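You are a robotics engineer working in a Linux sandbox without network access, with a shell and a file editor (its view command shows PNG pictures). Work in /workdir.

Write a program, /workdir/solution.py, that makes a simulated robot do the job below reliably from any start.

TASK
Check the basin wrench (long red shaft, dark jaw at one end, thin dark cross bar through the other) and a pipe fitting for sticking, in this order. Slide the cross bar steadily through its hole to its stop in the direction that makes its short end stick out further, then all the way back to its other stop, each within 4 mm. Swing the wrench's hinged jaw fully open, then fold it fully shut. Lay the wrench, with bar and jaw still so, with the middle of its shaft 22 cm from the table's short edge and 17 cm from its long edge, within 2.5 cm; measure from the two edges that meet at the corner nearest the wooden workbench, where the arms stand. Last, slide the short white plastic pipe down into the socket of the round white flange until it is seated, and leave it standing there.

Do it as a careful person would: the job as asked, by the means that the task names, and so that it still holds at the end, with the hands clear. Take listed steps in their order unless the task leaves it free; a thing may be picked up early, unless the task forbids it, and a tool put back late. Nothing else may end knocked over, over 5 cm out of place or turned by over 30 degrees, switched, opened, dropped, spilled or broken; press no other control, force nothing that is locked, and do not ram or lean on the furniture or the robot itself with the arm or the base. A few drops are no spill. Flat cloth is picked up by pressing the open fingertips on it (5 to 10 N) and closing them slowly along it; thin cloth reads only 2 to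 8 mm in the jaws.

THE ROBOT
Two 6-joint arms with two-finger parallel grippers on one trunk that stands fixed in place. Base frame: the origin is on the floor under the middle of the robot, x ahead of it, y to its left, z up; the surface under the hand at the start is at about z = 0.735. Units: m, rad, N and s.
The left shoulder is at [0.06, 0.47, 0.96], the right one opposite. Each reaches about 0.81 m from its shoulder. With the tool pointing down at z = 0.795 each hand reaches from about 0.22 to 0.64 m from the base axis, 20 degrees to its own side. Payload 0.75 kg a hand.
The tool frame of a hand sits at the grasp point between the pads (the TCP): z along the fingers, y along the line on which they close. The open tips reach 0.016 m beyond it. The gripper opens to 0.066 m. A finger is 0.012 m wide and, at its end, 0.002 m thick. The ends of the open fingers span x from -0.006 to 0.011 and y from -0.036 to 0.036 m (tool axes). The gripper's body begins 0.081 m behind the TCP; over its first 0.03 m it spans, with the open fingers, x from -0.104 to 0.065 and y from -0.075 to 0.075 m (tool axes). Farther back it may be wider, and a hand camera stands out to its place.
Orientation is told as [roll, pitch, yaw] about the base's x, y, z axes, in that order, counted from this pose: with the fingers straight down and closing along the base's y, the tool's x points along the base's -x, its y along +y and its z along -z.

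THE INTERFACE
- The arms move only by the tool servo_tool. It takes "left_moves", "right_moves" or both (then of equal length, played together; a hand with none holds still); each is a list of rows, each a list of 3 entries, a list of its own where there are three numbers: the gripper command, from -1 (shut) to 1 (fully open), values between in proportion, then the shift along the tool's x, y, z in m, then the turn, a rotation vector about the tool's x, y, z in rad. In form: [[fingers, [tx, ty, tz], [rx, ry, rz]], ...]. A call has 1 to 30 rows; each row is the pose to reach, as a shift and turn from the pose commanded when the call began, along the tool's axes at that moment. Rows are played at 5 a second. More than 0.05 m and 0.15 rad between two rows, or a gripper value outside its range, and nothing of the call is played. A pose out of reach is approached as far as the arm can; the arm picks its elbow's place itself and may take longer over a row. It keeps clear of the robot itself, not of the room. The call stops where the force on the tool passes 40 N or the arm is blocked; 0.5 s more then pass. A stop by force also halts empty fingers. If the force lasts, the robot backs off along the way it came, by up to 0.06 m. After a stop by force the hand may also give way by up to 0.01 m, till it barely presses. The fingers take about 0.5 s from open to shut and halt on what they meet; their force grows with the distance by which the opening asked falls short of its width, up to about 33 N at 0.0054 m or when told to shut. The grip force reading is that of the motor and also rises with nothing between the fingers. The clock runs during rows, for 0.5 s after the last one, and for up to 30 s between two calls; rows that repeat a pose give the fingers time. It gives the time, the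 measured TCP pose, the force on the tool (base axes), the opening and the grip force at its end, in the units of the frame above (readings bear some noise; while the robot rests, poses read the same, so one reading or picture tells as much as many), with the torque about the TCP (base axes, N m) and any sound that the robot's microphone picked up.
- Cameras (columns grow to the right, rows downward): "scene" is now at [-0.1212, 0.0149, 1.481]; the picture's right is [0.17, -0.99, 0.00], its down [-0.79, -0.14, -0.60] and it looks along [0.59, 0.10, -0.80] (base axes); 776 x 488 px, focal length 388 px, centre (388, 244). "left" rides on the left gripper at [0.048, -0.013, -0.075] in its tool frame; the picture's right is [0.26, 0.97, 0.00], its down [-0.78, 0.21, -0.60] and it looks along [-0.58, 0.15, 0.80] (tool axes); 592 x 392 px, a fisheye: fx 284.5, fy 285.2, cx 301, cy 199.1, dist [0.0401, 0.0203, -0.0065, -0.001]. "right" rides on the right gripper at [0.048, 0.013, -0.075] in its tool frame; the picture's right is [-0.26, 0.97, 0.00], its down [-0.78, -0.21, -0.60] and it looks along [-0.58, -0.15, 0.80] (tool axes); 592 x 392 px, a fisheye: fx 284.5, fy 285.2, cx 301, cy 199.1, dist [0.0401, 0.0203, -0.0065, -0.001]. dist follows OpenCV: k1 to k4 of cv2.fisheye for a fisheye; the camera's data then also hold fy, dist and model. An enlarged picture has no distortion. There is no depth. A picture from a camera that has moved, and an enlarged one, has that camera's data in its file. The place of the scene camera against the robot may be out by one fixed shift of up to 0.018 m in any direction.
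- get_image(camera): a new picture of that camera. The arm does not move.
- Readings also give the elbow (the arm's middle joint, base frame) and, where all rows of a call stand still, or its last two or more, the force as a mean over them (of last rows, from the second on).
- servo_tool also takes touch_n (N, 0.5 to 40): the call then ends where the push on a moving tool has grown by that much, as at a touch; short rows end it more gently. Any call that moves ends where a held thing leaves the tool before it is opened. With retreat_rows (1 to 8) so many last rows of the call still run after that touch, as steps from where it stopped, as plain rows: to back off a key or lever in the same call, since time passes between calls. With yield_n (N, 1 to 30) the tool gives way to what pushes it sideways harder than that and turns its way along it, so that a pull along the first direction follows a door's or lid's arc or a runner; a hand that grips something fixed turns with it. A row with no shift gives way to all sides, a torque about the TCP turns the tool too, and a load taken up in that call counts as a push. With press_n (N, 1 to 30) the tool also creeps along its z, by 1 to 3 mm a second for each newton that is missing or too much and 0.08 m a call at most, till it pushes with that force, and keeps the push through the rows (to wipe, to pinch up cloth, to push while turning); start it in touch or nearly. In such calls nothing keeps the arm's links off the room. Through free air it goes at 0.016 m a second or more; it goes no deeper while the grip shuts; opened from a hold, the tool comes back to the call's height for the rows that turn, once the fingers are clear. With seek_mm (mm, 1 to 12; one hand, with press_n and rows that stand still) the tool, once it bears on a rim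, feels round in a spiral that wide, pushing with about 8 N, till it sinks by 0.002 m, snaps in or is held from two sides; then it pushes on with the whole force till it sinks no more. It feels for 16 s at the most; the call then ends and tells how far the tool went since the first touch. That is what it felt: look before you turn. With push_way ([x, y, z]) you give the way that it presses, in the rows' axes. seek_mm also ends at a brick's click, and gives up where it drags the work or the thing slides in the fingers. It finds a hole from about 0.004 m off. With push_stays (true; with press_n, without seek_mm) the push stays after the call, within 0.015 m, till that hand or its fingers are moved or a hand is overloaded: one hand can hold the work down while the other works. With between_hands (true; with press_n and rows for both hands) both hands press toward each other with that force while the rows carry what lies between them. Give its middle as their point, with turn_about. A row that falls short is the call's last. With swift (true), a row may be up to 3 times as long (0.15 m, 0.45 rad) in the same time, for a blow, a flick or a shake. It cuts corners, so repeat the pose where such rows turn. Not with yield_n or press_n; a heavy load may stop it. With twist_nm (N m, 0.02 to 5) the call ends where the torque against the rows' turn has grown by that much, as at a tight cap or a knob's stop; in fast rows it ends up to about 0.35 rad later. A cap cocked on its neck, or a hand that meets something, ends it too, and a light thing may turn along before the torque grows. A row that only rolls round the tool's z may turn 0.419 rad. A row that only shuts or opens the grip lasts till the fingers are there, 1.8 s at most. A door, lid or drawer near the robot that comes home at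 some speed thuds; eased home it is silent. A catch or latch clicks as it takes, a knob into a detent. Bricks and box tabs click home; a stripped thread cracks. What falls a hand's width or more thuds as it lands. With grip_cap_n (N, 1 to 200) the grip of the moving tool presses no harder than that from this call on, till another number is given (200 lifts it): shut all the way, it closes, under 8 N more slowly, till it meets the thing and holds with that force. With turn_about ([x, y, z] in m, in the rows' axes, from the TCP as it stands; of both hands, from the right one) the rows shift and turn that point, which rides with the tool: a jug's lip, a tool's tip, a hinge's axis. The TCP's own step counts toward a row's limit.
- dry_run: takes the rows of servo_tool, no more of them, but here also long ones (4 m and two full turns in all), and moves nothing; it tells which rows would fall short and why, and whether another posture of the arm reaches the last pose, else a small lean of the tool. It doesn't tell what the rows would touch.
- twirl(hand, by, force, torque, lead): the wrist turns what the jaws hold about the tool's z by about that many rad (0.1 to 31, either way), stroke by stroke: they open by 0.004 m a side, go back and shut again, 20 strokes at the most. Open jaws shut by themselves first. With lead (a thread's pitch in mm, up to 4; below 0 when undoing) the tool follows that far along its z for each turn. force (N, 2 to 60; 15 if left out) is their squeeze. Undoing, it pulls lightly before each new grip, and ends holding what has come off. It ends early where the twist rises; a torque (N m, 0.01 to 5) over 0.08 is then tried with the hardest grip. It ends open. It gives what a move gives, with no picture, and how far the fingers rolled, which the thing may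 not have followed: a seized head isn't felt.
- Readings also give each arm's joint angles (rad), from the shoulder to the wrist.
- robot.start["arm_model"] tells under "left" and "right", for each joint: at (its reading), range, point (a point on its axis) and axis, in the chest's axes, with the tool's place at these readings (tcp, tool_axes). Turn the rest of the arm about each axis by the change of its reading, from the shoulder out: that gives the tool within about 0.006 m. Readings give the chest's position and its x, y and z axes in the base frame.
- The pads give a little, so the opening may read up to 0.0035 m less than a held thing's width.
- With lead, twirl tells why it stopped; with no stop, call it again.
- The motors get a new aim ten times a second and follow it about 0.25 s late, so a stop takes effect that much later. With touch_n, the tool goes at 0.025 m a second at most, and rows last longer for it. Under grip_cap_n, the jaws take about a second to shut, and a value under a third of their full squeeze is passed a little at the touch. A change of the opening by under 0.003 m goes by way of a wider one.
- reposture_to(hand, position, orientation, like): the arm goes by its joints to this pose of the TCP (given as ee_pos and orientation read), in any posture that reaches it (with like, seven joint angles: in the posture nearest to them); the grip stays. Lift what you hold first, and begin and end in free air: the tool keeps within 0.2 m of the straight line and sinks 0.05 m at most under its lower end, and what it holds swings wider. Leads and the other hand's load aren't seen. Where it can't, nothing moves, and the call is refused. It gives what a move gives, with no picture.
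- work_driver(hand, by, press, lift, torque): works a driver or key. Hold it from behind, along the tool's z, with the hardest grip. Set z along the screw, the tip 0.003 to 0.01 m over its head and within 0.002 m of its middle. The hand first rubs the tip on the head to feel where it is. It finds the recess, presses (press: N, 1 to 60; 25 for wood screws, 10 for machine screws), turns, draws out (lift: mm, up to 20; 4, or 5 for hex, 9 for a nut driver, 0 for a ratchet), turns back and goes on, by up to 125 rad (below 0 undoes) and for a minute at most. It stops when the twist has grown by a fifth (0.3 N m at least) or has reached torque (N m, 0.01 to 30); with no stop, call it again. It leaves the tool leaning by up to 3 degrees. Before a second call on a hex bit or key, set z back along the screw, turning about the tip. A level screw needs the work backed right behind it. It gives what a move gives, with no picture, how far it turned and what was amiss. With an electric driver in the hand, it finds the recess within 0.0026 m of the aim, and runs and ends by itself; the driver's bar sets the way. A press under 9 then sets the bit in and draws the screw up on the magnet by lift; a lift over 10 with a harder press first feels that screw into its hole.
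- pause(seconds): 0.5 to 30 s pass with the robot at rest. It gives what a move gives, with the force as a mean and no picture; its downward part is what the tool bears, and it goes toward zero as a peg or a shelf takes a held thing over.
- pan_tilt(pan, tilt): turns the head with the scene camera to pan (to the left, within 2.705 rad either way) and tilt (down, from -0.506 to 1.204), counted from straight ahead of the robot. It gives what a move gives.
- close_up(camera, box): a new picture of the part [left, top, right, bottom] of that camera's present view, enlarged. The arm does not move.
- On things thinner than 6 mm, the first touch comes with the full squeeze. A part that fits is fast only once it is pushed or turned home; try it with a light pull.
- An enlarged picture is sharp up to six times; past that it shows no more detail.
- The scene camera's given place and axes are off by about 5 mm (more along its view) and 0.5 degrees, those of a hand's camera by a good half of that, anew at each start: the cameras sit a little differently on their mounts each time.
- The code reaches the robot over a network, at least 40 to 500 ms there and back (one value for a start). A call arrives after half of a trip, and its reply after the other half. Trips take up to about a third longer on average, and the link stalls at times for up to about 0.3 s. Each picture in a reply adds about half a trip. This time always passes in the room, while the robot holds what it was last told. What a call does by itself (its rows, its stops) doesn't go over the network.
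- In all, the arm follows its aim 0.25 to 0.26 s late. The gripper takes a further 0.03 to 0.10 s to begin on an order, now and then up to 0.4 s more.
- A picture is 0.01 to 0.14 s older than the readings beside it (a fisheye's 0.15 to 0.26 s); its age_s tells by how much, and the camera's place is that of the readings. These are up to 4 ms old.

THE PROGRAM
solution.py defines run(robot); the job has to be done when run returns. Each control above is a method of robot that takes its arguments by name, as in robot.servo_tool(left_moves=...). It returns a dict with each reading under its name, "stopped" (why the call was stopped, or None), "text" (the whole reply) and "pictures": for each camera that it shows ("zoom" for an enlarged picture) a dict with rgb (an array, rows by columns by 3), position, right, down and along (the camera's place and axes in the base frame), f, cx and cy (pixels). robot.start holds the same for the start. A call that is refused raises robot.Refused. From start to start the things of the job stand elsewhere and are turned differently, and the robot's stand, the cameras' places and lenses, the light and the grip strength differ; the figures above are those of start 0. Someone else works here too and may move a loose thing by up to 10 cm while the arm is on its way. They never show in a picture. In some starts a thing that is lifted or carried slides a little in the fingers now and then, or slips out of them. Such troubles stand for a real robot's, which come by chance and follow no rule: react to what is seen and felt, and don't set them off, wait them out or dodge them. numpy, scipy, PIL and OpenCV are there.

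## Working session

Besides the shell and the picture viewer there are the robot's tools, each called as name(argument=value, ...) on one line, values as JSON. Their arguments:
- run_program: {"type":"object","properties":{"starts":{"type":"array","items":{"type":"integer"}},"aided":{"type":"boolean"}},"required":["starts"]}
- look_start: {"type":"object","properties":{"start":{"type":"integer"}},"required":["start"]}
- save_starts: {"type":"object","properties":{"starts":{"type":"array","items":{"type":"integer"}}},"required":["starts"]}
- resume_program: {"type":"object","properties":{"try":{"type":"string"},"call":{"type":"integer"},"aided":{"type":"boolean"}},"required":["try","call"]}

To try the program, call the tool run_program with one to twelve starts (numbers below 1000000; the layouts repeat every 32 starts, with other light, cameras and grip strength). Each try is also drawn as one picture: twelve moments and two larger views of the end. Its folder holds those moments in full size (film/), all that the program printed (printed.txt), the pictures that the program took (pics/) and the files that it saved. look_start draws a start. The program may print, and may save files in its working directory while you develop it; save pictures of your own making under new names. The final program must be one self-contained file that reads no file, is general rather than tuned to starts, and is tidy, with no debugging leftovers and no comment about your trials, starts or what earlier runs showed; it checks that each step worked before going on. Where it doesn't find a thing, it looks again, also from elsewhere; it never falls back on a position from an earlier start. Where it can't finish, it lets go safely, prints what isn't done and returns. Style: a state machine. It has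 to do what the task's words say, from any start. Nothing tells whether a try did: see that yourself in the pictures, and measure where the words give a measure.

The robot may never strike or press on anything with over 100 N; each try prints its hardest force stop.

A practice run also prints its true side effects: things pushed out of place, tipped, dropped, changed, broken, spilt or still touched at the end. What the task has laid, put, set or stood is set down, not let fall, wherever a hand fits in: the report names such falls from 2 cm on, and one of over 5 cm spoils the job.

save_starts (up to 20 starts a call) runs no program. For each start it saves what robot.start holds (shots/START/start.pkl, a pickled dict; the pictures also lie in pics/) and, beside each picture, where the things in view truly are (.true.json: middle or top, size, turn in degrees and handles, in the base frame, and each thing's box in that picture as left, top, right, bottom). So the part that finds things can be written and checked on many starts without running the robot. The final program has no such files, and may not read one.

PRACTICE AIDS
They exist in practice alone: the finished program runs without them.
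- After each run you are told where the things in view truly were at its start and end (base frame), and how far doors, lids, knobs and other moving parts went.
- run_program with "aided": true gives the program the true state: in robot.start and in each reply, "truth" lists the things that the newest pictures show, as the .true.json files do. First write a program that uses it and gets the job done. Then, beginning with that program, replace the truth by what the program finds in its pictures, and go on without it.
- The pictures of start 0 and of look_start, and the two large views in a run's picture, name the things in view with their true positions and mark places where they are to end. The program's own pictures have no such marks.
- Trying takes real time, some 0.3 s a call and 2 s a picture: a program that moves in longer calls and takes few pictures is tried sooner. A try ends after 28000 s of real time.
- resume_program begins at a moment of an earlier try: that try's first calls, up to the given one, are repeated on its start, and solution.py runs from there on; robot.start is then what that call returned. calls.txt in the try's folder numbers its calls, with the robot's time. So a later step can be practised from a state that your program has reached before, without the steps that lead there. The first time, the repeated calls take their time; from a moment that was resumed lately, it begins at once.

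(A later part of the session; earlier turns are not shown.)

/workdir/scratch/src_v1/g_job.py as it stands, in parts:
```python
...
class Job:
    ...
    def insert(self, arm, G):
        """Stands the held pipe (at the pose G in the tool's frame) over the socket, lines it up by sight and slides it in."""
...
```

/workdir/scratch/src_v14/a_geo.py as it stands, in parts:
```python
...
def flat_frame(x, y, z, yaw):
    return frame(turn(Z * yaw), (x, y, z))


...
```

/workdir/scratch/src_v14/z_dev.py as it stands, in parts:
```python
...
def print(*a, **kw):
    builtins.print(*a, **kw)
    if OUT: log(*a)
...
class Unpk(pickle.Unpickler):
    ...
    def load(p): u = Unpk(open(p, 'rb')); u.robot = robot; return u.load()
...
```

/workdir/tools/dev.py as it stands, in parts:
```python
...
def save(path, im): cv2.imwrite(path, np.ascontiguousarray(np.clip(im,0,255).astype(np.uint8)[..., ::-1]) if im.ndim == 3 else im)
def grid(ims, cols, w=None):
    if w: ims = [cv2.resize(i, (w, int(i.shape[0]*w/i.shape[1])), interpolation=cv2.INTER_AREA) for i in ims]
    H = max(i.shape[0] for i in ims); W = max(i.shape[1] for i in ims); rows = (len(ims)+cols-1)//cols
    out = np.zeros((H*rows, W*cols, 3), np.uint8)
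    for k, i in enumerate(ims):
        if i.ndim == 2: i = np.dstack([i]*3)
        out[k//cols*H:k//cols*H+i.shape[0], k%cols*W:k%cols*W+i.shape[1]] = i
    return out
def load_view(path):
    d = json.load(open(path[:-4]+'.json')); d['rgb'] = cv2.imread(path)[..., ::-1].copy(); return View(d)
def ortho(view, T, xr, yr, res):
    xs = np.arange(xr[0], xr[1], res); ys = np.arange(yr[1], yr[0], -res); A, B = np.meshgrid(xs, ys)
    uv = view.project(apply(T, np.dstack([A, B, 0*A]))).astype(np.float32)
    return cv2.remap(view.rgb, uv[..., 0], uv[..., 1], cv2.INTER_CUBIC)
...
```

```bash
cd /workdir && sed -n 1,300p src/g_job.py
```

```text
# ---------------------------------------------------------------- the job

CALIBRATION_VIEWS = [(0.24, 0, 0, 0), (0.24, 0.9, -0.3, 0), (0.26, 1.2, -0.2, -0.35), (0.22, 0.3, -0.5, 0.3), (0.28, -0.3, 0, -0.3),
                     (0.24, -1.0, -0.2, 0.3), (0.22, -0.8, -0.4, 0), (0.26, 0, -0.6, 0)]
CAMERA_LIFTS = (0, 0.016, -0.016, 0.032, -0.032)
SLACK = {SLIDE: 0.002, ANGLE: np.radians(3)}
BAR_OVERSHOOT, JAW_OVERSHOOT = 0.011, np.radians(4)
BAR_PRESS, TOUCH = 9.0, 3.5
GOAL_SLACK = 0.016
FLANGE_LEEWAY = 0.04
PIPE_BOX = (120, 0, 480, 340)
ENTRY_SHORT, ENTRY_STEP, ENTRY_WEAVE, ENTRY_DEPTH = 0.004, 0.002, 0.03, 0.003
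TRIES = 7


class Job:
    """A state machine: each state does a piece of work and returns the next state."""

    def __init__(self, robot):
        self.robot = robot
        self.arms = [Arm(robot, side) for side in ('left', 'right')]
        self.bench = Bench(robot)
        self.wrench, self.flange, self.pipe = self.bench.things
        self.planner = Planner(self.bench, [])
        self.steps = {self.slide_bar_out: 'slide the cross bar out to its stop',
                      self.slide_bar_back: 'slide the cross bar back to its other stop',
                      self.swing_jaw: 'swing the jaw open and fold it shut',
                      self.lay_wrench: 'lay the wrench at its place',
                      self.check_wrench: 'check that the bar and the jaw have stayed at their stops',
                      self.seat_pipe: 'seat the pipe in the flange'}
        self.done = set()
        self.visits = collections.Counter()
        self.out = list(self.arms)
        self.in_hand = self.held_pipe = self.socket = None
        self.flange_home = None
        self.pipe_may_stand = False

    def run(self):
        self.run_from(self.set_up)  # dev
    def run_from(self, state):  # dev
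        state = self.set_up  # final
        while state is not None:
            checkpoint(self, state.__name__)  # dev
            self.visits[state] += 1
            if self.visits[state] > TRIES * (4 if state in (self.survey, self.recover) else 1):
                state = self.give_up
            log('==', state.__name__, report(self.robot))  # dev
            try:
                state = state()
                save_kept()  # dev
            except (Trouble, self.robot.Refused) as trouble:
                print('Trouble:', trouble)
                save_kept()  # dev
                state = self.recover

    def next_step(self):
        return next((step for step in self.steps if step not in self.done), self.check_all)

    def finish(self, step):
        self.done.add(step)
        self.planner.tried.clear()

    # ------------------------------------------------------------ states

    def set_up(self):
        """Finds the table, the wrench and its goal; each try looks another way."""
        bench = self.bench
        self.park()
        bench.find_table((0.0, 0.3, -0.3)[(self.visits[self.set_up] - 1) % 3])
        tiles = bench.tiles()
        if not any(bench.find(self.wrench, bench.lifted(tiles, lift), bench.middles, 0.25) for lift in CAMERA_LIFTS):
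            raise Trouble('the wrench is not found')
        bench.find_goal(tiles)
        bench.find(self.flange, tiles, bench.middles, 0.25)
        bench.map_clutter(tiles)
        return self.calibrate

    def calibrate(self):
        """Calibrates the arms that reach the work, and lines them up with the scene camera by the things that both see."""
        bench = self.bench
        for arm in self.arms:
            if arm in self.planner.arms or norm((bench.goal - arm.shoulder)[:2]) > 0.7:
                continue
            marks = [(thing, thing.x) for thing in (self.wrench, self.flange) if bench.confirm(thing)]
            target = (bench.goal + self.wrench.x[:3]) / 2
            poses = [arm.viewpoint(target, *view) for view in CALIBRATION_VIEWS]
            views = [self.look_from(arm, T) for T in poses if T is not None]
            self.park()
            if len(views) < 6 or not arm.calibrate(views):
                raise Trouble('the %s arm could not be calibrated' % arm.side)
            self.line_up(arm, views, [thing for thing, x in marks if bench.confirm(thing) and norm((thing.x - x)[:2]) < 0.003])
            self.planner.arms.append(arm)
        return self.survey

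    def survey(self):
        """Finds where everything lies now, and whether a laid wrench still lies right."""
        bench = self.bench
        self.park()
        tiles = bench.tiles()
        for thing in bench.things:
            if not (thing is self.pipe and self.pipe_may_stand and self.pipe_stands()):
                self.locate(thing, tiles)
        if self.flange_home is None or self.flange_shift() > FLANGE_LEEWAY + STRAY:
            self.flange_home = self.flange.x
        bench.map_clutter(tiles)
        if not self.wrench_lies_right():
            self.done -= {self.lay_wrench, self.check_wrench}
        return self.next_step()

    def slide_bar_out(self):
        return self.slide_bar(self.slide_bar_out, BAR_TRAVEL, BAR_TRAVEL + BAR_OVERSHOOT)

    def slide_bar_back(self):
        return self.slide_bar(self.slide_bar_back, 0.0, -BAR_OVERSHOOT)

    def swing_jaw(self):
        """Swings the jaw to its open stop and back in one grip, for it does not stay open by itself."""
        wrench = self.wrench
        plan = self.plan_with_room(lambda x: self.planner.swinging(x, JAW_TRAVEL + JAW_OVERSHOOT))
        arm, T = plan.arm, self.grasp(plan)
        self.in_hand = None
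        arm.follow(jaw_stroke(wrench.x, T, JAW_TRAVEL + JAW_OVERSHOOT), free=False)
        log('   stroke', arm.width, report(self.robot))  # dev
        wrench.x[ANGLE] = JAW_TRAVEL
        seen = wrench.track([arm.look()]) or self.bench.confirm(wrench)
        wrench.x[ANGLE] = wrap(yaw_of(arm.pose @ inv(plan.hold)) - wrench.x[3])
        log('   open', seen, np.degrees(wrench.x[ANGLE]).round(1), report(self.robot))  # dev
        opened = seen and self.holds(plan) and wrench.x[ANGLE] > JAW_TRAVEL - SLACK[ANGLE]
        arm.follow(jaw_stroke(wrench.x, arm.pose, -JAW_OVERSHOOT), free=False)
        log('   stroke', arm.width, report(self.robot))  # dev
        if self.ends_at(plan, ANGLE, 0.0) and opened:
            self.finish(self.swing_jaw)
        return self.survey

    def lay_wrench(self):
        """Clears the wrench's place of the pipe and the flange, then carries it there."""
        planner, wrench, flange, pipe = self.planner, self.wrench, self.flange, self.pipe
        self.plan_with_room(planner.lifting)
        _, berth = planner.berth(self.flange_home)
        if berth is None:
            raise Trouble('the wrench cannot be carried to its place')
        log('berth', round(_, 2), ((berth[:2] - self.bench.goal[:2]) * 1000).round(), np.degrees(berth[3]).round())  # dev
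        taken = wrench.discs(berth) + [0, 0, 0, 0.006]
        moves = [(wrench, berth)]
        if disc_gap(flange.discs(top=False), taken) < -0.002:
            moves.insert(0, (flange, self.flange_place(taken, pipe)[1]))
            taken = np.vstack([taken, flange.discs(moves[0][1])])
        if disc_gap(pipe.discs(top=False), taken) < 0.002:
            moves.insert(0, (pipe, self.pipe_place(taken)[1]))
        for thing, target in moves:
            self.carry(thing, target)
        self.finish(self.lay_wrench)
        return self.survey

    def check_wrench(self):
        """Makes sure that the bar and the jaw have stayed at their stops."""
        wrench = self.wrench
        for j, step, point in ((SLIDE, self.slide_bar_back, (-0.115, -0.005, 0)), (ANGLE, self.swing_jaw, (0.13, -0.01, 0))):
            slack = SLACK[j] * (1.0 if self.visits[self.check_wrench] < 3 else 1.5)
            if not (wrench.seen[j] and wrench.x[j] < slack):
                self.inspect(apply(wrench.pose, point), j)
            if wrench.x[j] > slack:
                self.done -= {step, self.lay_wrench}
        if self.lay_wrench in self.done:
            self.finish(self.check_wrench)
        return self.next_step()

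    def seat_pipe(self):
        """Takes up the pipe, from a better place if need be, and turns it upright by the socket.
        A flange that has left its place is first put back, where that is easy."""
        planner, pipe = self.planner, self.pipe
        if self.flange_shift() > FLANGE_LEEWAY + 0.006:
            cost, place = self.flange_place(NO_DISCS)
            if cost < 2.0:
                self.carry(self.flange, place)
        plan = planner.seating_cost()(pipe.x)
        if plan.cost > 2.0:
            cost, place = self.pipe_place(NO_DISCS)
            if cost < 1.5 * (plan.cost - 1):
                self.carry(pipe, place)
                return self.seat_pipe
        arm = plan.arm
        self.grasp(plan)
        _, T = planner.seat(arm, plan.hold)
        self.held_pipe, self.socket = held_frame(inv(plan.hold), T), self.flange.x[:3]
        arm.go(self.over(arm.pose), 0.007)
        self.pipe_may_stand = True
        self.turn_pipe(arm, past_socket(T))
        return self.find_socket

    def find_socket(self):
        """Looks at the held pipe, and at the socket past it."""
        arm = self.in_hand[0].arm
        arm.go(past_socket(self.hung(arm, PLATE_TOP)), 0.006)
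        view = arm.look(PIPE_BOX)
        keep('held', [view], G=self.held_pipe, tool=arm.pose, socket=self.socket, mount=arm.mount)  # dev
        self.sight_pipe(arm, view)
        self.socket = self.sight_socket(arm, view, 1.25)
        log('   off', ((self.pipe_end(arm) - self.socket - Z * BOSS_TOP) * 1000).round(1), report(self.robot).split('|', 3)[-1])  # dev
        keep('insert', [view], G=self.held_pipe, tool=arm.pose, socket=self.socket, mount=arm.mount, first=True)  # dev
        return self.enter_socket

    def enter_socket(self):
        """Dips the low edge of the tilted pipe into the socket, and weaves on toward the far wall till the whole end drops in."""
        arm = self.in_hand[0].arm
        for height in (0.015, 0.007, 0.003, 0):
            arm.go(self.hung(arm, BOSS_TOP + height, ENTRY_TILT, ENTRY_SHORT), 0.004, free=height > 0.005)
        for stage in range(5):
            arm.follow([self.hung(arm, BOSS_TOP - ENTRY_DEPTH - 0.0008 * s, ENTRY_TILT, ENTRY_SHORT - s * ENTRY_STEP)
                        @ frame(turn(Z * ENTRY_WEAVE * np.sin(2 * np.pi * s))) for s in stage + np.linspace(0, 1, 9)], free=False)
            log('   weave', ((self.pipe_end(arm) - self.socket - Z * BOSS_TOP) * 1000).round(1), report(self.robot).split('|', 3)[-1])  # dev
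            if self.pipe_end(arm)[2] < self.socket[2] + BOSS_TOP - ENTRY_DEPTH:
                break
        self.socket = np.r_[self.pipe_end(arm)[:2], self.socket[2]]
        return self.push_home

    def push_home(self):
        """Sets the pipe upright, slides it down till it bears on its seat, and lets go."""
        arm = self.in_hand[0].arm
        arm.go(self.hung(arm, BOSS_TOP - 0.01), 0.002, free=False)
        for height, push, slack in ((BOSS_TOP - 0.014, 0, 0.007), (PLATE_TOP, 0.005, 0.005)):
            T = self.hung(arm, height)
            arm.go(raised(T, -push), 0.002, free=False)
            log('   in', (gap(T, arm.pose) * 1000).round(1), report(self.robot))  # dev
            if arm.pose[2, 3] > T[2, 3] + slack:
                arm.go(raised(arm.pose, 0.04), 0.004)
                return self.find_socket
        socket = self.sight_socket(arm, arm.look(PIPE_BOX), 1.1)
        if norm((socket - self.pipe_end(arm))[:2]) > 0.008:
            raise Trouble('the pipe is not in the socket')
        self.flange.x = np.r_[socket[:2], self.flange.x[2:]]
        self.let_go(arm, 0.045, -arm.pose[:3, 2])
        arm.go(raised(arm.pose, 0.07))
        return self.check_all

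    def check_all(self):
        """With the hands clear, makes sure that everything holds."""
        self.park()
        if not self.pipe_stands():
            raise Trouble('the pipe is not seated')
        if not (self.bench.confirm(self.wrench) and self.wrench_lies_right()):
            raise Trouble('the wrench is not at its place')
        print('The job is done.')

    def recover(self):
        self.free_hands()
        if self.bench.goal is None:
            return self.set_up
        return self.survey if self.visits[self.survey] else self.calibrate

    def give_up(self):
        try:
            self.free_hands()
            self.park()
        except (Trouble, self.robot.Refused) as trouble:
            print('Trouble:', trouble)
        print('Not done:', '; '.join(text for step, text in self.steps.items() if step not in self.done) or 'the last check')

    # ------------------------------------------------------------ looking

    def look_from(self, arm, T):
        self.bring(arm, T)
        return arm.look()

    def line_up(self, arm, views, things):
        """Shifts and turns an arm's frame so that it has these things where the scene camera has them."""
        for thing in things:
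            keep('track', views, name=thing.name, x=thing.x, radius=0.06)  # dev
            seen = thing.in_depth(views, 0.06)
            if seen is not None:
                arm.base = flat_frame(*thing.x[:3], thing.x[3] - seen[3]) @ frame(p=-seen[:3])
                log('lined up', arm.side, thing.name, ((thing.x - seen)[:4] * 1000).round(1))  # dev
                return
        raise Trouble('the %s arm could not be lined up with the scene camera' % arm.side)

    def locate(self, thing, tiles):
        """Looks for a thing with the scene camera, then with the hands' all over the table within reach, from its last place outward."""
        bench, last = self.bench, thing.x[:3]
        if bench.confirm(thing) or (bench.find(thing, tiles, bench.middles, 0.25) and bench.confirm(thing)):
            return
        targets = [last] * thing.placed + [bench.goal + (dx, dy, 0) for dx in (-0.17, 0, 0.17) for dy in np.arange(-2, 3) * 0.17]
        for target in sorted(targets, key=lambda p: norm((p - last)[:2])):
            arm = min(self.planner.arms, key=lambda a: norm(a.shoulder - target))
            T = arm.viewpoint(target, 0.25) if bench.table.inside(target) > -0.03 else None
            if T is not None and bench.find(thing, [self.look_from(arm, T)], [target], 0.14):
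                return
        thing.placed = False
        raise Trouble('the %s is not found' % thing.name)

    def inspect(self, point, j):
        """Measures the bar or the jaw from close by."""
        wrench = self.wrench
        options = [(arm.cost([T]) + (arm not in self.out), arm, T) for arm in self.planner.arms for yaw in (0, 0.7, -0.7)
                   for T in [arm.viewpoint(point, 0.19, yaw)] if T is not None]
        for _, arm, T in sorted(options, key=first_of)[:3]:
            if wrench.track([self.look_from(arm, T)]) and wrench.seen[j]:
                return
        raise Trouble('the wrench is unclear')

    def others(self, thing):
```

```bash
cd /workdir && sed -n 300,560p src/g_job.py; cat scratch/q6.py; cat tools/dev.py
```

```text
    def others(self, thing):
        """The other things that lie on the table."""
        standing = self.pipe if self.seat_pipe in self.done else None
        return [other for other in self.bench.things if other not in (thing, standing)]

    def strays(self, plan):
        """Those things beside the one in hand that have left their places, with where they are seen now."""
        view = plan.arm.look()
        return [(other, x) for other in self.others(plan.thing) for x in [self.bench.new_place(other, view)] if x is not None]

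    def wrench_lies_right(self):
        log('off goal', ((self.wrench.x[:2] - self.bench.goal[:2]) * 1000).round(1))  # dev
        return norm(self.wrench.x[:2] - self.bench.goal[:2]) < GOAL_SLACK and not self.bench.on_flange(self.wrench.x)

    def flange_shift(self):
        return norm((self.flange.x - self.flange_home)[:2])

    def pipe_stands(self):
        """Tells, and keeps in mind, whether the scene camera shows the pipe seated."""
        flange = self.flange
        view = self.bench.look(flange.x, 0.14)
        keep('stands', [view], x=flange.x)  # dev
        self.done.discard(self.seat_pipe)
        for dx, dy in itertools.product((0, -0.006, 0.006), repeat=2):
            fit = Fit([view], STANDING, standing_poses, np.r_[flange.x[:2] + (dx, dy), 0, 0, 0], STANDING_SPREAD, flange.reaches)
            log('   stands', (fit.x * 1000).round(1), [round(float(fit.support(b)), 2) for b in range(3)])  # dev
            if fit.support(0) > 0.5 and fit.support(2) > 0.85 and abs(fit.x[2]) < 0.003:
                self.done.add(self.seat_pipe)
                self.pipe.x = np.r_[fit.x[:2], self.pipe.x[2:]]
                return True
        return False

    # ------------------------------------------------------------ moving

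    def bring(self, arm, T):
        """Takes an empty hand to a pose, with the other arm out of the way."""
        self.park(but=arm)
        far = arm not in self.out
        self.out = [arm]
        arm.travel(T, 0.22 if far else 0.14 if self.pipe_may_stand else TALL_CLUTTER + 0.005)

    def park(self, but=None):
        for arm in [arm for arm in self.out if arm is not but]:
            arm.travel(frame(DOWN, (0.3, np.sign(arm.shoulder[1]) * 0.55, 1.05)), 0.25)
            self.out.remove(arm)

    def approach(self, plan):
        """Hovers over a grip till the hand's camera shows that the thing lies still under it. Gives the grip's pose.
        Where the picture is burnt out, the scene camera is believed."""
        if plan.arm is None:
            raise Trouble('no hand can take a grip that is needed')
        arm, thing = plan.arm, plan.thing
        T = thing.poses(thing.x)[plan.part] @ plan.hold
        log('plan', thing.name, plan.part, round(plan.cost, 2), arm.side, np.degrees(arm.joint_path([T])[0]).round())  # dev
        self.planner.tried.append((arm, T))
        for _ in range(5):
            view = self.look_from(arm, raised(T, HOVER))
            if not thing.track([view]) and not thing.lost_in_glare(view):
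                thing.missed()
                raise Trouble('the %s is not where it was' % thing.name)
            last, T = T, thing.poses(thing.x)[plan.part] @ plan.hold
            if norm(gap(last, T)[:3]) < 0.005:
                return T
        raise Trouble('the %s does not lie still' % thing.name)

    def grasp(self, plan):
        """Comes down on a grip, eases off the table if the fingertips bear on it, and shuts them. Gives the pose of the grip as taken."""
        arm, T = plan.arm, self.approach(plan)
        arm.grip(plan.grip.opening)
        arm.go(raised(T, 0.03))
        bearings = []
        for height in (0.02, 0.01, 0):
            bearings.append(arm.bearing)
            arm.go(raised(T, height), 0.005, free=height > 0)
            if arm.pose[2, 3] - T[2, 3] > height + 0.003:
                arm.go(raised(T, height - 0.001), free=False)
            log('   down', (gap(raised(T, height), arm.pose) * 1000).round(1))  # dev
            if arm.pose[2, 3] - T[2, 3] > height + 0.0045:
                raise Trouble('the fingers came down on something')
        if arm.bearing > np.mean(bearings) + TOUCH:
            log('   touch', bearings, arm.bearing)  # dev
            arm.go(raised(T, arm.pose[2, 3] - T[2, 3] + 0.0015))
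        arm.grip(0)
        log('   held', arm.width, (gap(T, arm.pose) * 1000).round(1), report(self.robot))  # dev
        if not self.holds(plan):
            plan.thing.missed()
            raise Trouble('the fingers missed the %s' % plan.thing.name)
        if self.strays(plan):
            self.planner.tried.pop()
            raise Trouble('something near the %s has been moved' % plan.thing.name)
        self.in_hand = plan, raised(T, arm.pose[2, 3] - T[2, 3])
        return self.in_hand[1]

    def let_go(self, arm, opening, way=Z):
        arm.relax()
        arm.grip(opening)
        self.in_hand = None
        arm.go(shifted(arm.pose, way * HOVER), 0.012)
        arm.grip(OPEN)

    def holds(self, plan):
        return abs(plan.arm.width - plan.grip.width) < 0.004

    def slide_bar(self, step, stop, beyond):
        """Slides the bar against a stop in one even stroke, pressing it down lightly so that the wrench stays put."""
        wrench = self.wrench
        plan = self.plan_with_room(lambda x: self.planner.sliding(x, beyond))
        T = self.grasp(plan)
        self.in_hand = None
        pressed = raised(T, -plan.arm.give(BAR_PRESS))
        log('   press', round(plan.arm.give(BAR_PRESS) * 1000, 1))  # dev
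        plan.arm.follow([pressed] * 2 + bar_stroke(wrench.x, pressed, beyond), free=False)
        log('   stroke', (gap(bar_stroke(wrench.x, T, beyond)[-1], plan.arm.pose) * 1000).round(1), plan.arm.width, report(self.robot))  # dev
        if self.ends_at(plan, SLIDE, stop):
            self.finish(step)
        return self.next_step()

    def ends_at(self, plan, j, stop):
        """Lets go of the bar or the jaw, and tells whether it is seen at this stop."""
        wrench, point = self.wrench, plan.arm.pose[:3, 3]
        wrench.x[j] = stop
        self.let_go(plan.arm, plan.grip.opening)
        if not (wrench.track([plan.arm.look()]) and wrench.seen[j]):
            self.inspect(point, j)
        return (wrench.x[j] > stop - SLACK[j]) if stop else (wrench.x[j] < SLACK[j])

    def plan_with_room(self, plan_at):
        """The plan for some work on the wrench. Where that is cramped, it is first carried to a better place, well off its goal."""
        wrench, planner = self.wrench, self.planner
        plan = plan_at(wrench.x)
        if plan.cost > 1.8:
            options = [x for x in planner.places(wrench, wrench.x, 0.2, 0.02, 0.7) if norm(x[:2] - self.bench.goal[:2]) > 0.045]
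            cost, place = planner.free_place(wrench, options, NO_DISCS, lambda x: plan_at(x).cost,
                                             lambda x: 0.4 * planner.swinging(x, JAW_TRAVEL).cost, lambda x: 0.3 * planner.lifting(x).cost)
            log('room', round(plan.cost, 2), round(cost, 2), place)  # dev
            if cost < plan.cost - 0.2:
                self.carry(wrench, place)
                return plan_at(wrench.x)
        return plan

    def flange_place(self, avoid, *but):
        options = self.planner.places(self.flange, self.flange_home, FLANGE_LEEWAY, 0.004, 0)
        return self.planner.free_place(self.flange, options, avoid, but=but, margin=0, home=self.flange_home)

    def pipe_place(self, avoid):
        seating = self.planner.seating_cost()
        options = self.planner.places(self.pipe, self.pipe.x, 0.26, 0.02, 1.5)
        return self.planner.free_place(self.pipe, options, avoid, lambda x: seating(x).cost)

    def carry(self, thing, target):
        """Carries a thing low over the table and sets it down."""
        if target is None:
            raise Trouble('there is no place for the %s' % thing.name)
        plan = self.planner.carrying(thing, target)
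        arm, T = plan.arm, self.grasp(plan)
        _, lift = self.planner.passage(thing, target, self.planner.passages(thing, target), arm, T)
        way = carried(thing, target, T, 0.01 if lift else 0.004, 0.05)
        E = way[-1]
        if lift:
            arm.weight = thing.weight
            arm.go(raised(T, LOW_LIFT), 0.005)
            log('   lifted', lift, (gap(raised(T, LOW_LIFT), arm.pose) * 1000).round(1), report(self.robot))  # dev
            if arm.pose[2, 3] < T[2, 3] + LOW_LIFT / 2:
                arm.strength = arm.moment(arm.q + arm.zero, thing.weight) - 0.4
                raise Trouble('the %s is too heavy at this reach' % thing.name)
            arm.go(raised(T, lift), 0.006)
        arm.follow([raised(P, lift) for P in way], free=lift > 0)
        log('   carried', (gap(raised(E, lift), arm.pose) * 1000).round(1), arm.width, report(self.robot))  # dev
        if not self.holds(plan):
            raise Trouble('the %s has slipped in the fingers' % thing.name)
        if norm(gap(raised(E, lift), arm.pose)[:2]) > 0.012:
            self.planner.blocked.append((thing, lift))
            raise Trouble('the %s caught on something' % thing.name)
        if lift and any(disc_gap(thing.discs(target, top=False), other.discs(x)) < -0.002 for other, x in self.strays(plan)):
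            arm.go(raised(E, BOSS_LIFT), 0.006)
            raise Trouble('something has come to lie in the place for the %s' % thing.name)
        self.in_hand = plan, E
        arm.go(raised(E, min(lift, 0.007)), 0.004, free=lift > 0)
        arm.go(raised(E, -0.002), 0.0025, free=False)
        log('   set', (gap(E, arm.pose) * 1000).round(1), report(self.robot))  # dev
        self.let_go(arm, plan.grip.opening)
        thing.x = np.r_[target[:4], thing.x[4:]]
        if not thing.track([arm.look()]):
            raise Trouble('the %s is not where it was set down' % thing.name)

    def over(self, T):
        """The pose above a grip of the lying pipe from which it can be turned upright."""
        return raised(T, max(0.035, self.bench.headroom(apply(T @ self.held_pipe, PIPE_SKIN)).max()))

    def turn_pipe(self, arm, T):
        arm.travel(T, 0.045, apply(self.held_pipe, PIPE_SKIN), self.bench.headroom)

    def pipe_end(self, arm):
        return apply(arm.pose @ self.held_pipe, X * PIPE_LENGTH / 2)

    def hung(self, arm, height, tilt=0.0, short=0.0):
        """The tool's pose at which the held pipe's lower end is at this height over the flange's origin.
        The pipe may lean away from the hand, and its end fall short of the middle."""
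        T, ahead = arm.pose, heading(arm.pose)
        T = frame(turn(np.cross(Z, ahead) * tilt) @ turn(np.cross((T @ self.held_pipe)[:3, 0], -Z)) @ T[:3, :3], T[:3, 3])
        return shifted(T, self.socket + Z * height - ahead * short - apply(T @ self.held_pipe, X * PIPE_LENGTH / 2))

    def sight_pipe(self, arm, view):
        """Corrects the pipe's pose in the tool's frame. The pads centre it, but it may have slid or tipped between them."""
        view = copy.copy(view)
        view.pose, view.features = arm.mount, edge_features(view.rgb, 0.5)

        def poses(x):
            return [swung(self.held_pipe, PADS, Y * x[3]) @ frame(turn(Z * x[4]), x[:3])]

        def fit(along, tilt, play):
            return Fit([view], Pipe.bodies, poses, [along, 0, 0, tilt, 0], [0.003, 0.0006, 0.002, play, 0.01], FINE_REACHES[1:])

        firm = [fit(along, 0, 0) for along in np.arange(-7, 8) * 0.002]
        tipped = [fit(along, tilt, 0.03) for along in np.arange(-4, 5) * 0.003 for tilt in np.linspace(-0.65, 0.65, 14)]
        best = max(firm + tipped, key=lambda f: f.support() - 0.4 * min(abs(f.x[3]), 0.3) - 3 * abs(f.x[0]))
        log('   pipe', (best.x * 1000).round(1), round(float(best.support()), 2))  # dev
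        if best.support() < 0.55 or not self.holds(self.in_hand[0]):
            raise Trouble('the pipe is not in the fingers as it should be')
        self.held_pipe = poses(best.x * [1, 0, 1, 1, 0])[0]
        if abs(best.x[3]) > 0.3:
            raise Trouble('the pipe has tipped in the fingers')

    def sight_socket(self, arm, view, least):
        """The flange's place, as this hand sees it past the pipe. Its plate and its boss must have this much support together."""
        flange, pipe_pose = self.flange, view.pose @ inv(arm.mount) @ self.held_pipe
        fit = max((Fit([view], flange.bodies + [Pipe.bodies[0][:1]], lambda x: flange.poses(np.r_[x, 0]) + [pipe_pose],
                       self.socket + (dx, dy, 0), (0.005, 0.005, 0.002), FINE_REACHES)
                   for dx, dy in itertools.product(np.arange(-2, 3) * 0.005, repeat=2)), key=lambda f: f.support(0) + f.support(1))
        log('   socket', ((fit.x - self.socket) * 1000).round(1), [round(float(fit.support(b)), 2) for b in range(2)])  # dev
        if fit.support(0) + fit.support(1) < least:
            raise Trouble('the flange is not where it was')
        return fit.x

    def free_hands(self):
        """Sets down what a hand holds, opens the fingers and lifts them clear."""
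        held, self.in_hand = self.in_hand, None
        if held is not None and held[0].arm.width > held[0].grip.width - 0.004:
            plan, T = held
            arm = plan.arm
            if plan.thing is self.pipe and (arm.pose @ inv(plan.hold))[2, 2] < 0.8:
                arm.go(raised(arm.pose, 0.04), 0.005)
                self.turn_pipe(arm, self.over(T))
            arm.go(raised(T, max(0.0, arm.pose[2, 3] - T[2, 3])), 0.01)
            arm.go(T, 0.003, free=False)
        for arm in self.out:
            if arm.fingers < 1:
                self.let_go(arm, max(arm.width + 0.015, 0.03))


def held_frame(G, T):
    """The held pipe's pose in the tool's frame, with +x toward the end that is down at the tool's pose T, and y along the tool's."""
    axis = G[:3, 0] * -np.sign((T @ G)[2, 0])
    return frame(np.array([axis, Y, np.cross(axis, Y)]).T, G[:3, 3])


def run(robot):
    robot = Spy(robot)  # dev
    Job(robot).run()
import sys; sys.path.insert(0,'tools'); sys.path.insert(0,'scratch')
from k5 import *
import dev
dev.OUT[:] = [open('/dev/null','w')]
def work(run):
    rows=[]; D=loadD(sorted(glob.glob(f'runs/{run}/ck_*slide_bar_out.pkl'))[0]); b=D['job'].bench; S=D['seen']
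    t=S['white pipe stub']; P=np.array(t['centre'][:2]); off=b.wrench.x[:2]-S['basin wrench']['centre'][:2]
    tube=np.array(S['bagged supply tube']['centre'][:2]) if 'bagged supply tube' in S else None
    def add(v,middle,radius,true,kind):
        th=Pipe()
        for lk,x in th.search(v,middle,radius,allowed=b.on_table):
            if lk<0.1: continue
            fit=th.fit([v],x); d=turn(Z*np.radians(t['yaw']))[:2,:2].T@(fit.x[:2]-true)
            rows.append(dict(run=run,path=v.path,pose=v.pose,joints=v.joints,blind=np.packbits(v.blind),kind=kind,x=fit.x,lk=lk,support=fit.support(),merit=th.merit(v,fit),d=d,dyaw=wrap(2*(fit.x[3]-np.radians(t['yaw'])))/2))
    for r in records(run,'track'):
        if r['radius']!=0.06 or r['name']!='basin wrench': continue
        for v in r['views'][::2]:
            if v.shows(np.r_[P,TABLE]): add(v,P,0.1,P,'hand')
            if tube is not None and v.shows(np.r_[tube,TABLE]): add(v,tube,0.14,P,'hand')
    for p,m in zip(sorted(glob.glob(f'runs/{run}/pics/*zoom.png'))[1:4],b.middles):
        v=load_view(p); v.path=p; v.pose=shifted(v.told,Z*b.lift); v.blind=v.hit(v.pixels(),STAND_TOP)[...,0]<STAND_FRONT+0.005
        add(v,m,0.25,P+off,'scene')
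    return rows
if __name__=='__main__':
    from multiprocessing import Pool
    runs=[os.path.basename(p) for a in sys.argv[1:] for p in sorted(glob.glob('runs/'+a+'*'))]
    rows=sum(Pool(2).map(work,runs,1),[]); pickle.dump(rows,open('scratch/q6.pkl','wb')); print(len(rows))
import sys, glob, json, os
for _f in sorted(glob.glob(os.environ.get('SRC','/workdir/src')+'/[a-z]_*.py')): exec(compile(''.join('\n' if l.endswith('# final\n') else l for l in open(_f)), _f, 'exec'))
def save(path, im): cv2.imwrite(path, np.ascontiguousarray(np.clip(im,0,255).astype(np.uint8)[..., ::-1]) if im.ndim == 3 else im)
def grid(ims, cols, w=None):
    if w: ims = [cv2.resize(i, (w, int(i.shape[0]*w/i.shape[1])), interpolation=cv2.INTER_AREA) for i in ims]
    H = max(i.shape[0] for i in ims); W = max(i.shape[1] for i in ims); rows = (len(ims)+cols-1)//cols
    out = np.zeros((H*rows, W*cols, 3), np.uint8)
    for k, i in enumerate(ims):
        if i.ndim == 2: i = np.dstack([i]*3)
        out[k//cols*H:k//cols*H+i.shape[0], k%cols*W:k%cols*W+i.shape[1]] = i
    return out
def load_view(path):
    d = json.load(open(path[:-4]+'.json')); d['rgb'] = cv2.imread(path)[..., ::-1].copy(); return View(d)
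def ortho(view, T, xr, yr, res):
    xs = np.arange(xr[0], xr[1], res); ys = np.arange(yr[1], yr[0], -res); A, B = np.meshgrid(xs, ys)
    uv = view.project(apply(T, np.dstack([A, B, 0*A]))).astype(np.float32)
    return cv2.remap(view.rgb, uv[..., 0], uv[..., 1], cv2.INTER_CUBIC)
def marks(view, fit, v=0, scale=1):
    im = cv2.resize(view.rgb, None, fx=scale, fy=scale, interpolation=cv2.INTER_CUBIC)
    for m, h in zip(fit.marks, fit.hit):
        if m[0] == v: cv2.circle(im, tuple(((m[1:3]+0.5)*scale*8-4).astype(int).tolist()), 8, (0, 255, 0) if h > 0.4 else (0, 80, 255), -1, cv2.LINE_AA, 3)
    return im
def crop(im, uv, m=20, size=400):
    lo = uv.min(0)-m; hi = uv.max(0)+m; c = (lo+hi)/2; s = (hi-lo).max()
    M = np.array([[size/s, 0, size/2-c[0]*size/s], [0, size/s, size/2-c[1]*size/s]])
    return cv2.warpAffine(im, M, (size, size), flags=cv2.INTER_CUBIC)
def views_of(run, key='views'):
    D = pickle.load(open(f'/workdir/runs/{run}/log.pkl','rb')); out = []
    for d in D[key]:
        v = View.__new__(View); v.__dict__.update(d); v.white = whiteness(v.rgb); out.append(v)
    return out, D

_PICS = {}
def records(run, kind=None, name=None):
    """Kept records of a run, with their views loaded."""
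    run = sorted(glob.glob(f'/workdir/runs/{run}*'))[0]
    out = []
    if run not in _PICS:
        _PICS[run] = [(p, json.load(open(p[:-4] + '.json'))) for p in sorted(glob.glob(run + '/pics/*zoom.png'))]
    for r in pickle.load(open(run + '/log.pkl', 'rb')):
        if (kind and r['kind'] != kind) or (name and r.get('name') != name): continue
        views = []
        for m in r['views']:
            v = View.__new__(View); v.__dict__.update(m); v.features = None; v.rgb = None
            for p, j in _PICS[run]:
                if abs(j['f'] - m['f']) < 0.2 and norm(np.array(j['position']) - m['told'][:3, 3]) < 0.0003 and norm(np.array(j['along']) - m['told'][:3, 2]) < 0.002:
                    rgb = cv2.imread(p)[..., ::-1].copy()
                    if int(rgb.astype(np.int64).sum()) == m['sum']: v.rgb, v.path = rgb, p; break
            if v.rgb is None: continue
            if m['blind'] is not None: v.blind = np.unpackbits(m['blind'])[:v.rgb[..., 0].size].reshape(v.rgb.shape[:2]) > 0
            views.append(v)
        out.append({**r, 'views': views, 'run': os.path.basename(run)})
    return out
```

```bash
cd /workdir && cat src/a_geo.py | sed -n 95,182p; cat src/b_fit.py; cat > scratch/q7.py <<'E'
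import sys; sys.path.insert(0,'tools'); sys.path.insert(0,'scratch')
from dev import *
rows=pickle.load(open('scratch/q6.pkl','rb'))
for r in rows:
    r['true']= abs(r['d'][0])<0.015 and abs(r['d'][1])<0.012 and abs(r['dyaw'])<0.1
    r['near']= abs(r['d'][0])<0.09 and abs(r['d'][1])<0.03 and abs(r['dyaw'])<0.3
for kind in ('scene','hand'):
    T=[r for r in rows if r['kind']==kind and r['true']]; F=[r for r in rows if r['kind']==kind and not r['near']]
    print(kind,len(T),len(F))
    best={}
    for r in T:
        k=r['path']
        if k not in best or r['lk']*r['merit']>best[k]['lk']*best[k]['merit']: best[k]=r
    T=list(best.values())
    q=[0,1,5,10,25,50,75,95,99,100]
    for nm,S in (('true',T),('false',F)):
        print(' ',nm,len(S))
        for key,f in (('lk',lambda r:r['lk']),('merit',lambda r:r['merit']),('score',lambda r:r['lk']*r['merit'])):
            print('   ',key,np.percentile([f(r) for r in S],q).round(2))
    print('  false accepted',sum(r['lk']*r['merit']>0.19 and r['merit']>0.62 for r in F),' true rejected',sum(not(r['lk']*r['merit']>0.19 and r['merit']>0.62) for r in T))
E
python3 scratch/q7.py
```

```text
    """Poses on the straight way from A to B, without A."""
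    g = gap(A, B)
    n = int(max(1, np.ceil(norm(g[:3]) / step), np.ceil(norm(g[3:]) / angle)))
    return [nudged(A, g * i / n) for i in range(1, n + 1)]


def ring(centre, axis, radius, n=32):
    a = unit(axis)
    u = unit(np.cross(a, Z if abs(a[2]) < 0.9 else X))
    t = np.linspace(0, 2 * np.pi, n, endpoint=False)[:, None]
    return np.asarray(centre, float) + radius * (np.cos(t) * u + np.sin(t) * np.cross(a, u))


def rod(a, b, radius, n=32):
    d = np.subtract(b, a)
    return np.vstack([ring(a, d, radius, n), ring(b, d, radius, n)])


def prism(outline, z0, z1):
    return np.array([(x, y, z) for x, y in outline for z in (z0, z1)], float)


def whiteness(rgb):
    """The colour of the lit table: that of a picture's bright parts."""
    colours = rgb[::4, ::4].reshape(-1, 3)
    return np.median(colours[colours.min(1) >= np.percentile(colours.min(1), 92)], 0)


class View:
    """An enlarged (undistorted) picture with its camera."""

    def __init__(self, data):
        self.rgb = data['rgb']
        self.white = whiteness(self.rgb)
        self.f = float(data['f'])
        self.centre = np.array([data['cx'], data['cy']], float)
        axes = np.array([data['right'], data['down'], data['along']], float).T
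        self.told = frame(nearest_rotation(axes), data['position'])
        self.pose = self.told
        self.joints = None
        self.blind = None
        self.features = None

    @property
    def eye(self):
        return self.pose[:3, 3]

    def local(self, points):
        return (np.asarray(points, float) - self.eye) @ self.pose[:3, :3]

    def project(self, points):
        q = self.local(points)
        return q[..., :2] / np.maximum(q[..., 2:], 0.01) * self.f + self.centre

    def local_ray(self, uv):
        m = (np.asarray(uv, float) - self.centre) / self.f
        return unit(np.concatenate([m, np.ones(m.shape[:-1] + (1,))], -1))

    def hit(self, uv, z):
        d = self.local_ray(uv) @ self.pose[:3, :3].T
        return self.eye + d * ((z - self.eye[2]) / d[..., 2])[..., None]

    def shows(self, points):
        uv, size = self.project(points), np.array(self.rgb.shape[1::-1])
        ok = (self.local(points)[..., 2] > 0.03) & ((uv > 3) & (uv < size - 4)).all(-1)
        if self.blind is not None:
            i = np.clip(np.round(uv), 0, size - 1).astype(int)
            ok &= ~self.blind[i[..., 1], i[..., 0]]
        return ok

    def glare(self, uv):
        """Whether the picture is burnt out at these pixels."""
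        c, r = np.round(uv).astype(int).T
        return np.mean([self.rgb[r + i, c + j].min(-1) for i in (-2, 0, 2) for j in (-2, 0, 2)], 0) > 250

    def pixels(self):
        return np.dstack(np.meshgrid(*map(np.arange, self.rgb.shape[1::-1])))

    def from_above(self, middle, n, cell, z):
        """The picture laid on the plane z, n cells each way from the middle (rows run along y), and which cells it shows."""
        s = np.arange(-n, n + 1) * cell
        x, y = np.meshgrid(middle[0] + s, middle[1] + s)
        points = np.dstack([x, y, np.full(x.shape, z)])
        uv = np.clip(self.project(points), -9999, 9999).astype(np.float32)
        smooth = cv2.GaussianBlur(self.rgb, (0, 0), max(0.3, 0.3 * cell * self.f / norm(points[n, n] - self.eye)))
        return cv2.remap(smooth, uv[..., 0], uv[..., 1], cv2.INTER_LINEAR, borderMode=cv2.BORDER_REPLICATE), self.shows(points)


# ---------------------------------------------------------------- fitting models to pictures

RED, DARK, PALE, BRIGHT = range(4)
FINE_REACHES = (0.004, 0.002, 0.001, 0.0005)


def edge_features(rgb, keenness=1.0):
    """Redness, darkness, faint and plain brightness, each in units of a clear edge's slope."""
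    L = np.log(cv2.GaussianBlur(rgb.astype(np.float32), (0, 0), 1.0) + 6)
    light = L.mean(2)
    return np.dstack([(L[..., 0] - L[..., 1]) / 0.06, -light / 0.025, keenness * light / 0.006, light / 0.05])


def depth_in(hull, points):
    """How far 2D points lie inside a convex polygon (negative outside)."""
    e = unit(np.roll(hull, -1, 0) - hull)
    d = points[:, None] - hull
    return (e[:, 0] * d[..., 1] - e[:, 1] * d[..., 0]).min(1)


def along_polygon(corners, step):
    sides = np.roll(corners, -1, 0) - corners
    ends = np.r_[0, np.cumsum(norm(sides))]
    s = np.arange(step / 2, ends[-1], step)
    i = np.searchsorted(ends, s, 'right') - 1
    tangents = unit(sides[i])
    return corners[i] + tangents * (s - ends[i])[:, None], tangents


def outline(view, bodies, poses):
    """Edge points as rows of body, point, tangent (in the body's frame) and kind.

    A body is a list of convex parts: corners, kind, spacing of edge points and, for a mere rim, the way it faces.
    Solid parts hide each other; a rim is hidden by later bodies alone."""
    hulls = []
    for b, (parts, T) in enumerate(zip(bodies, poses)):
        for corners, kind, step, *facing in parts:
            world = apply(T, corners)
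            if facing and unit(view.eye - world[0]) @ T[:3, :3] @ facing[0] < 0.15:
                continue
            uv = view.project(world)
            i = cv2.convexHull(uv.astype(np.float32), returnPoints=False).ravel()
            if len(i) > 2:
                hulls.append((b, corners[i], uv[i], kind, step, not facing))
    rows = [np.zeros((0, 8))]
    for n, (b, corners, _, kind, step, solid) in enumerate(hulls):
        points, tangents = along_polygon(corners, step)
        uv = view.project(apply(poses[b], points))
        ok = np.ones(len(uv), bool)
        for m, other in enumerate(hulls):
            if m != n and other[5] and (solid or other[0] > b):
                ok &= depth_in(other[2], uv) < -0.05
        rows.append(np.c_[np.full(len(uv), b), points, tangents, np.full(len(uv), kind)][ok])
    return np.vstack(rows)


def placed(samples, poses, ahead=0.0):
    world = np.empty((len(samples), 3))
    for b, T in enumerate(poses):
        mine = samples[:, 0] == b
        world[mine] = apply(T, samples[mine, 1:4] + ahead * samples[mine, 4:7])
    return world


def find_edges(view, samples, poses, reach):
    """For each edge point: pixel, normal, pixels per metre, and the offsets and strengths of nearby edges."""
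    world = placed(samples, poses)
    uv = view.project(world)
    tangent = view.project(placed(samples, poses, 0.001)) - uv
    normal = unit(np.c_[tangent[:, 1], -tangent[:, 0]])
    scale = view.f / view.local(world)[:, 2]
    span = int(np.clip(reach * np.median(scale), 4, 90))
    steps = np.arange(-span - 5, span + 6)
    kind = samples[:, 7].astype(int)
    if view.features is None:
        view.features = edge_features(view.rgb)
    profile = 0
    for k in np.linspace(-1, 1, 7):
        mid = uv + tangent * k * np.where(kind == RED, 4.0, 0.8)[:, None]
        q = (mid[:, None] + steps[:, None] * normal[:, None]).astype(np.float32)
        strip = cv2.remap(view.features, q[..., 0], q[..., 1], cv2.INTER_LINEAR, borderMode=cv2.BORDER_REPLICATE)
        profile = profile + strip[np.arange(len(uv)), :, kind] / 7
    slope = (profile[:, :-2] - profile[:, 2:]) / 2
    sharp = slope - cv2.filter2D(slope, -1, np.array([[0.5, 0, 0, 0, 0, 0, 0, 0, 0.5]]), borderType=cv2.BORDER_REPLICATE)
    slope = np.where((kind == PALE)[:, None], np.clip(sharp * np.sign(slope), 0, 2 * np.abs(slope)), slope)[:, 3:-3]
    a, b, c = slope[:, :-2], slope[:, 1:-1], slope[:, 2:]
    peak = (b > a) & (b >= c) & (b > 0.3)
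    strength = np.where(peak, b * b / (1 + b * b), 0)
    offset = steps[5:-5] + np.where(peak, 0.5 * (a - c) / np.minimum(a - 2 * b + c, -1e-6), 0)
    best = np.argsort(-strength, 1)[:, :6]
    return uv, normal, scale, np.take_along_axis(offset, best, 1), np.take_along_axis(strength, best, 1)


class Fit:
    """Moves a model till its outline lies on the pictures' edges.

    poses_of(x) gives the bodies' poses; spread tells how far each part of x may be from the guess."""

    def __init__(self, views, bodies, poses_of, guess, spread, reaches=(0.008, 0.004, 0.002)):
        guess, spread = np.array(guess, float), np.array(spread, float)
        free = np.flatnonzero(spread > 0)
        prior = np.diag(spread[free] ** -2.0)
        self.x, self.doubt = guess.copy(), spread.copy()
        self.samples, self.hit, self.glare = np.zeros((0, 8)), np.zeros(0), np.zeros(0)
        for reach in reaches:
            poses = poses_of(self.x)
            moved = [poses_of(self.x + 1e-5 * (np.arange(len(guess)) == j)) for j in free]
            rows = []
            marks = []  # dev
            for view in views:
                samples = outline(view, bodies, poses)
                samples = samples[view.shows(placed(samples, poses))]
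                if len(samples):
                    uv, normal, scale, offset, strength = find_edges(view, samples, poses, reach)
                    J = np.stack([((view.project(placed(samples, m)) - uv) * normal).sum(1) / 1e-5 for m in moved], 1)
                    rows.append((J, offset, strength, scale, samples, view.glare(uv)))
                    marks.append(np.c_[np.full(len(uv), views.index(view)), uv, normal])  # dev
            if not rows:
                return
            J, offset, strength, scale, self.samples, self.glare = (np.concatenate(c) for c in zip(*rows))
            self.marks = np.concatenate(marks)  # dev
            dx = np.zeros(len(free))
            for s in np.geomspace(reach / 2, max(reach / 10, 0.0002), 14):
                sigma = np.maximum(s * scale, 0.8)
                w = strength * np.exp(-0.5 * ((offset - (J @ dx)[:, None]) / sigma[:, None]) ** 2)
                w *= (0.3 / sigma ** 2 / (w.sum(1) + 0.15))[:, None]
                A = prior + J.T @ (J * w.sum(1)[:, None])
                dx = np.linalg.solve(A, J.T @ (w * offset).sum(1) + prior @ (guess - self.x)[free])
            self.x[free] += dx
            self.doubt[free] = np.sqrt(np.diag(np.linalg.inv(A)))
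            near = np.abs(offset - (J @ dx)[:, None]) < np.maximum(0.0007 * scale, 1.5)[:, None]
            self.hit = (strength * near).max(1)

    def support(self, body=None, least=12):
        """The share of a body's outline that lies on edges; 0 if too little of it is in view. What is lost in glare counts for little."""
        mine = np.ones(len(self.hit), bool) if body is None else self.samples[:, 0] == body
        count = (1 - 0.75 * self.glare * (1 - self.hit))[mine].sum()
        return self.hit[mine].sum() / max(count, least) if mine.sum() >= least / 2 else 0.0


scene 220 172
  true 68
    lk [0.34 0.35 0.39 0.41 0.46 0.54 0.58 0.65 0.69 0.69]
    merit [0.52 0.53 0.57 0.68 0.78 0.81 0.88 0.95 0.96 0.97]
    score [0.2  0.22 0.26 0.31 0.36 0.42 0.5  0.6  0.64 0.64]
  false 172
    lk [0.13 0.17 0.2  0.22 0.24 0.25 0.27 0.38 0.53 0.59]
    merit [0.03 0.07 0.16 0.29 0.36 0.49 0.58 0.69 0.78 0.82]
    score [0.01 0.02 0.04 0.07 0.09 0.12 0.14 0.17 0.18 0.2 ]
  false accepted 2  true rejected 5
hand 552 587
  true 183
    lk [0.27 0.3  0.38 0.39 0.46 0.57 0.65 0.78 0.84 0.92]
    merit [0.48 0.56 0.66 0.7  0.8  0.86 0.92 0.98 0.99 1.  ]
    score [0.2  0.21 0.26 0.3  0.37 0.48 0.59 0.73 0.8  0.91]
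  false 587
    lk [0.21 0.22 0.24 0.25 0.28 0.32 0.41 0.59 0.69 0.74]
    merit [0.19 0.29 0.46 0.5  0.56 0.66 0.76 0.91 0.94 0.96]
    score [0.08 0.11 0.13 0.14 0.17 0.22 0.27 0.43 0.57 0.68]
  false accepted 284  true rejected 8
```

```bash
cd /workdir && cat > scratch/q8.py <<'E'
import sys; sys.path.insert(0,'tools'); sys.path.insert(0,'scratch')
from dev import *
rows=pickle.load(open('scratch/q6.pkl','rb'))
for r in rows:
    r['true']= abs(r['d'][0])<0.015 and abs(r['d'][1])<0.012 and abs(r['dyaw'])<0.1
    r['near']= abs(r['d'][0])<0.09 and abs(r['d'][1])<0.03 and abs(r['dyaw'])<0.3
    r['score']=r['lk']*r['merit']
_V={}
def view_of(r):
    if r['path'] not in _V:
        if len(_V)>20: _V.clear()
        v=load_view(r['path']); v.pose=r['pose']; v.joints=r['joints']; v.blind=np.unpackbits(r['blind'])[:v.rgb[...,0].size].reshape(v.rgb.shape[:2])>0; _V[r['path']]=v
    return _V[r['path']]
def tile(r,text=''):
    v=view_of(r); im=ortho(v,flat_frame(*r['x']),(-0.1,0.1),(-0.045,0.045),0.0007)
    for sx in (-1,1):
        for sy in (-1,1): cv2.circle(im,(int((0.1+sx*0.055)/0.0007),int((0.045+sy*0.0107)/0.0007)),2,(255,0,0),-1)
    cv2.putText(im,f"{r['run'][-3:]} {r['lk']:.2f} {r['merit']:.2f} {text}",(2,12),0,0.42,(0,0,255),1)
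    return im
def uniq(S):
    best={}
    for r in S:
        k=r['path']
        if k not in best or r['score']>best[k]['score']: best[k]=r
    return list(best.values())
if __name__=='__main__':
    F=sorted(uniq([r for r in rows if r['kind']=='hand' and not r['near']]),key=lambda r:-r['score'])
    save('scratch/q8.png',grid([tile(r,str((r['d']*1000).round().astype(int))) for r in F[:80:2]],5))
E
python3 scratch/q8.py
```

```text
(no output)
```

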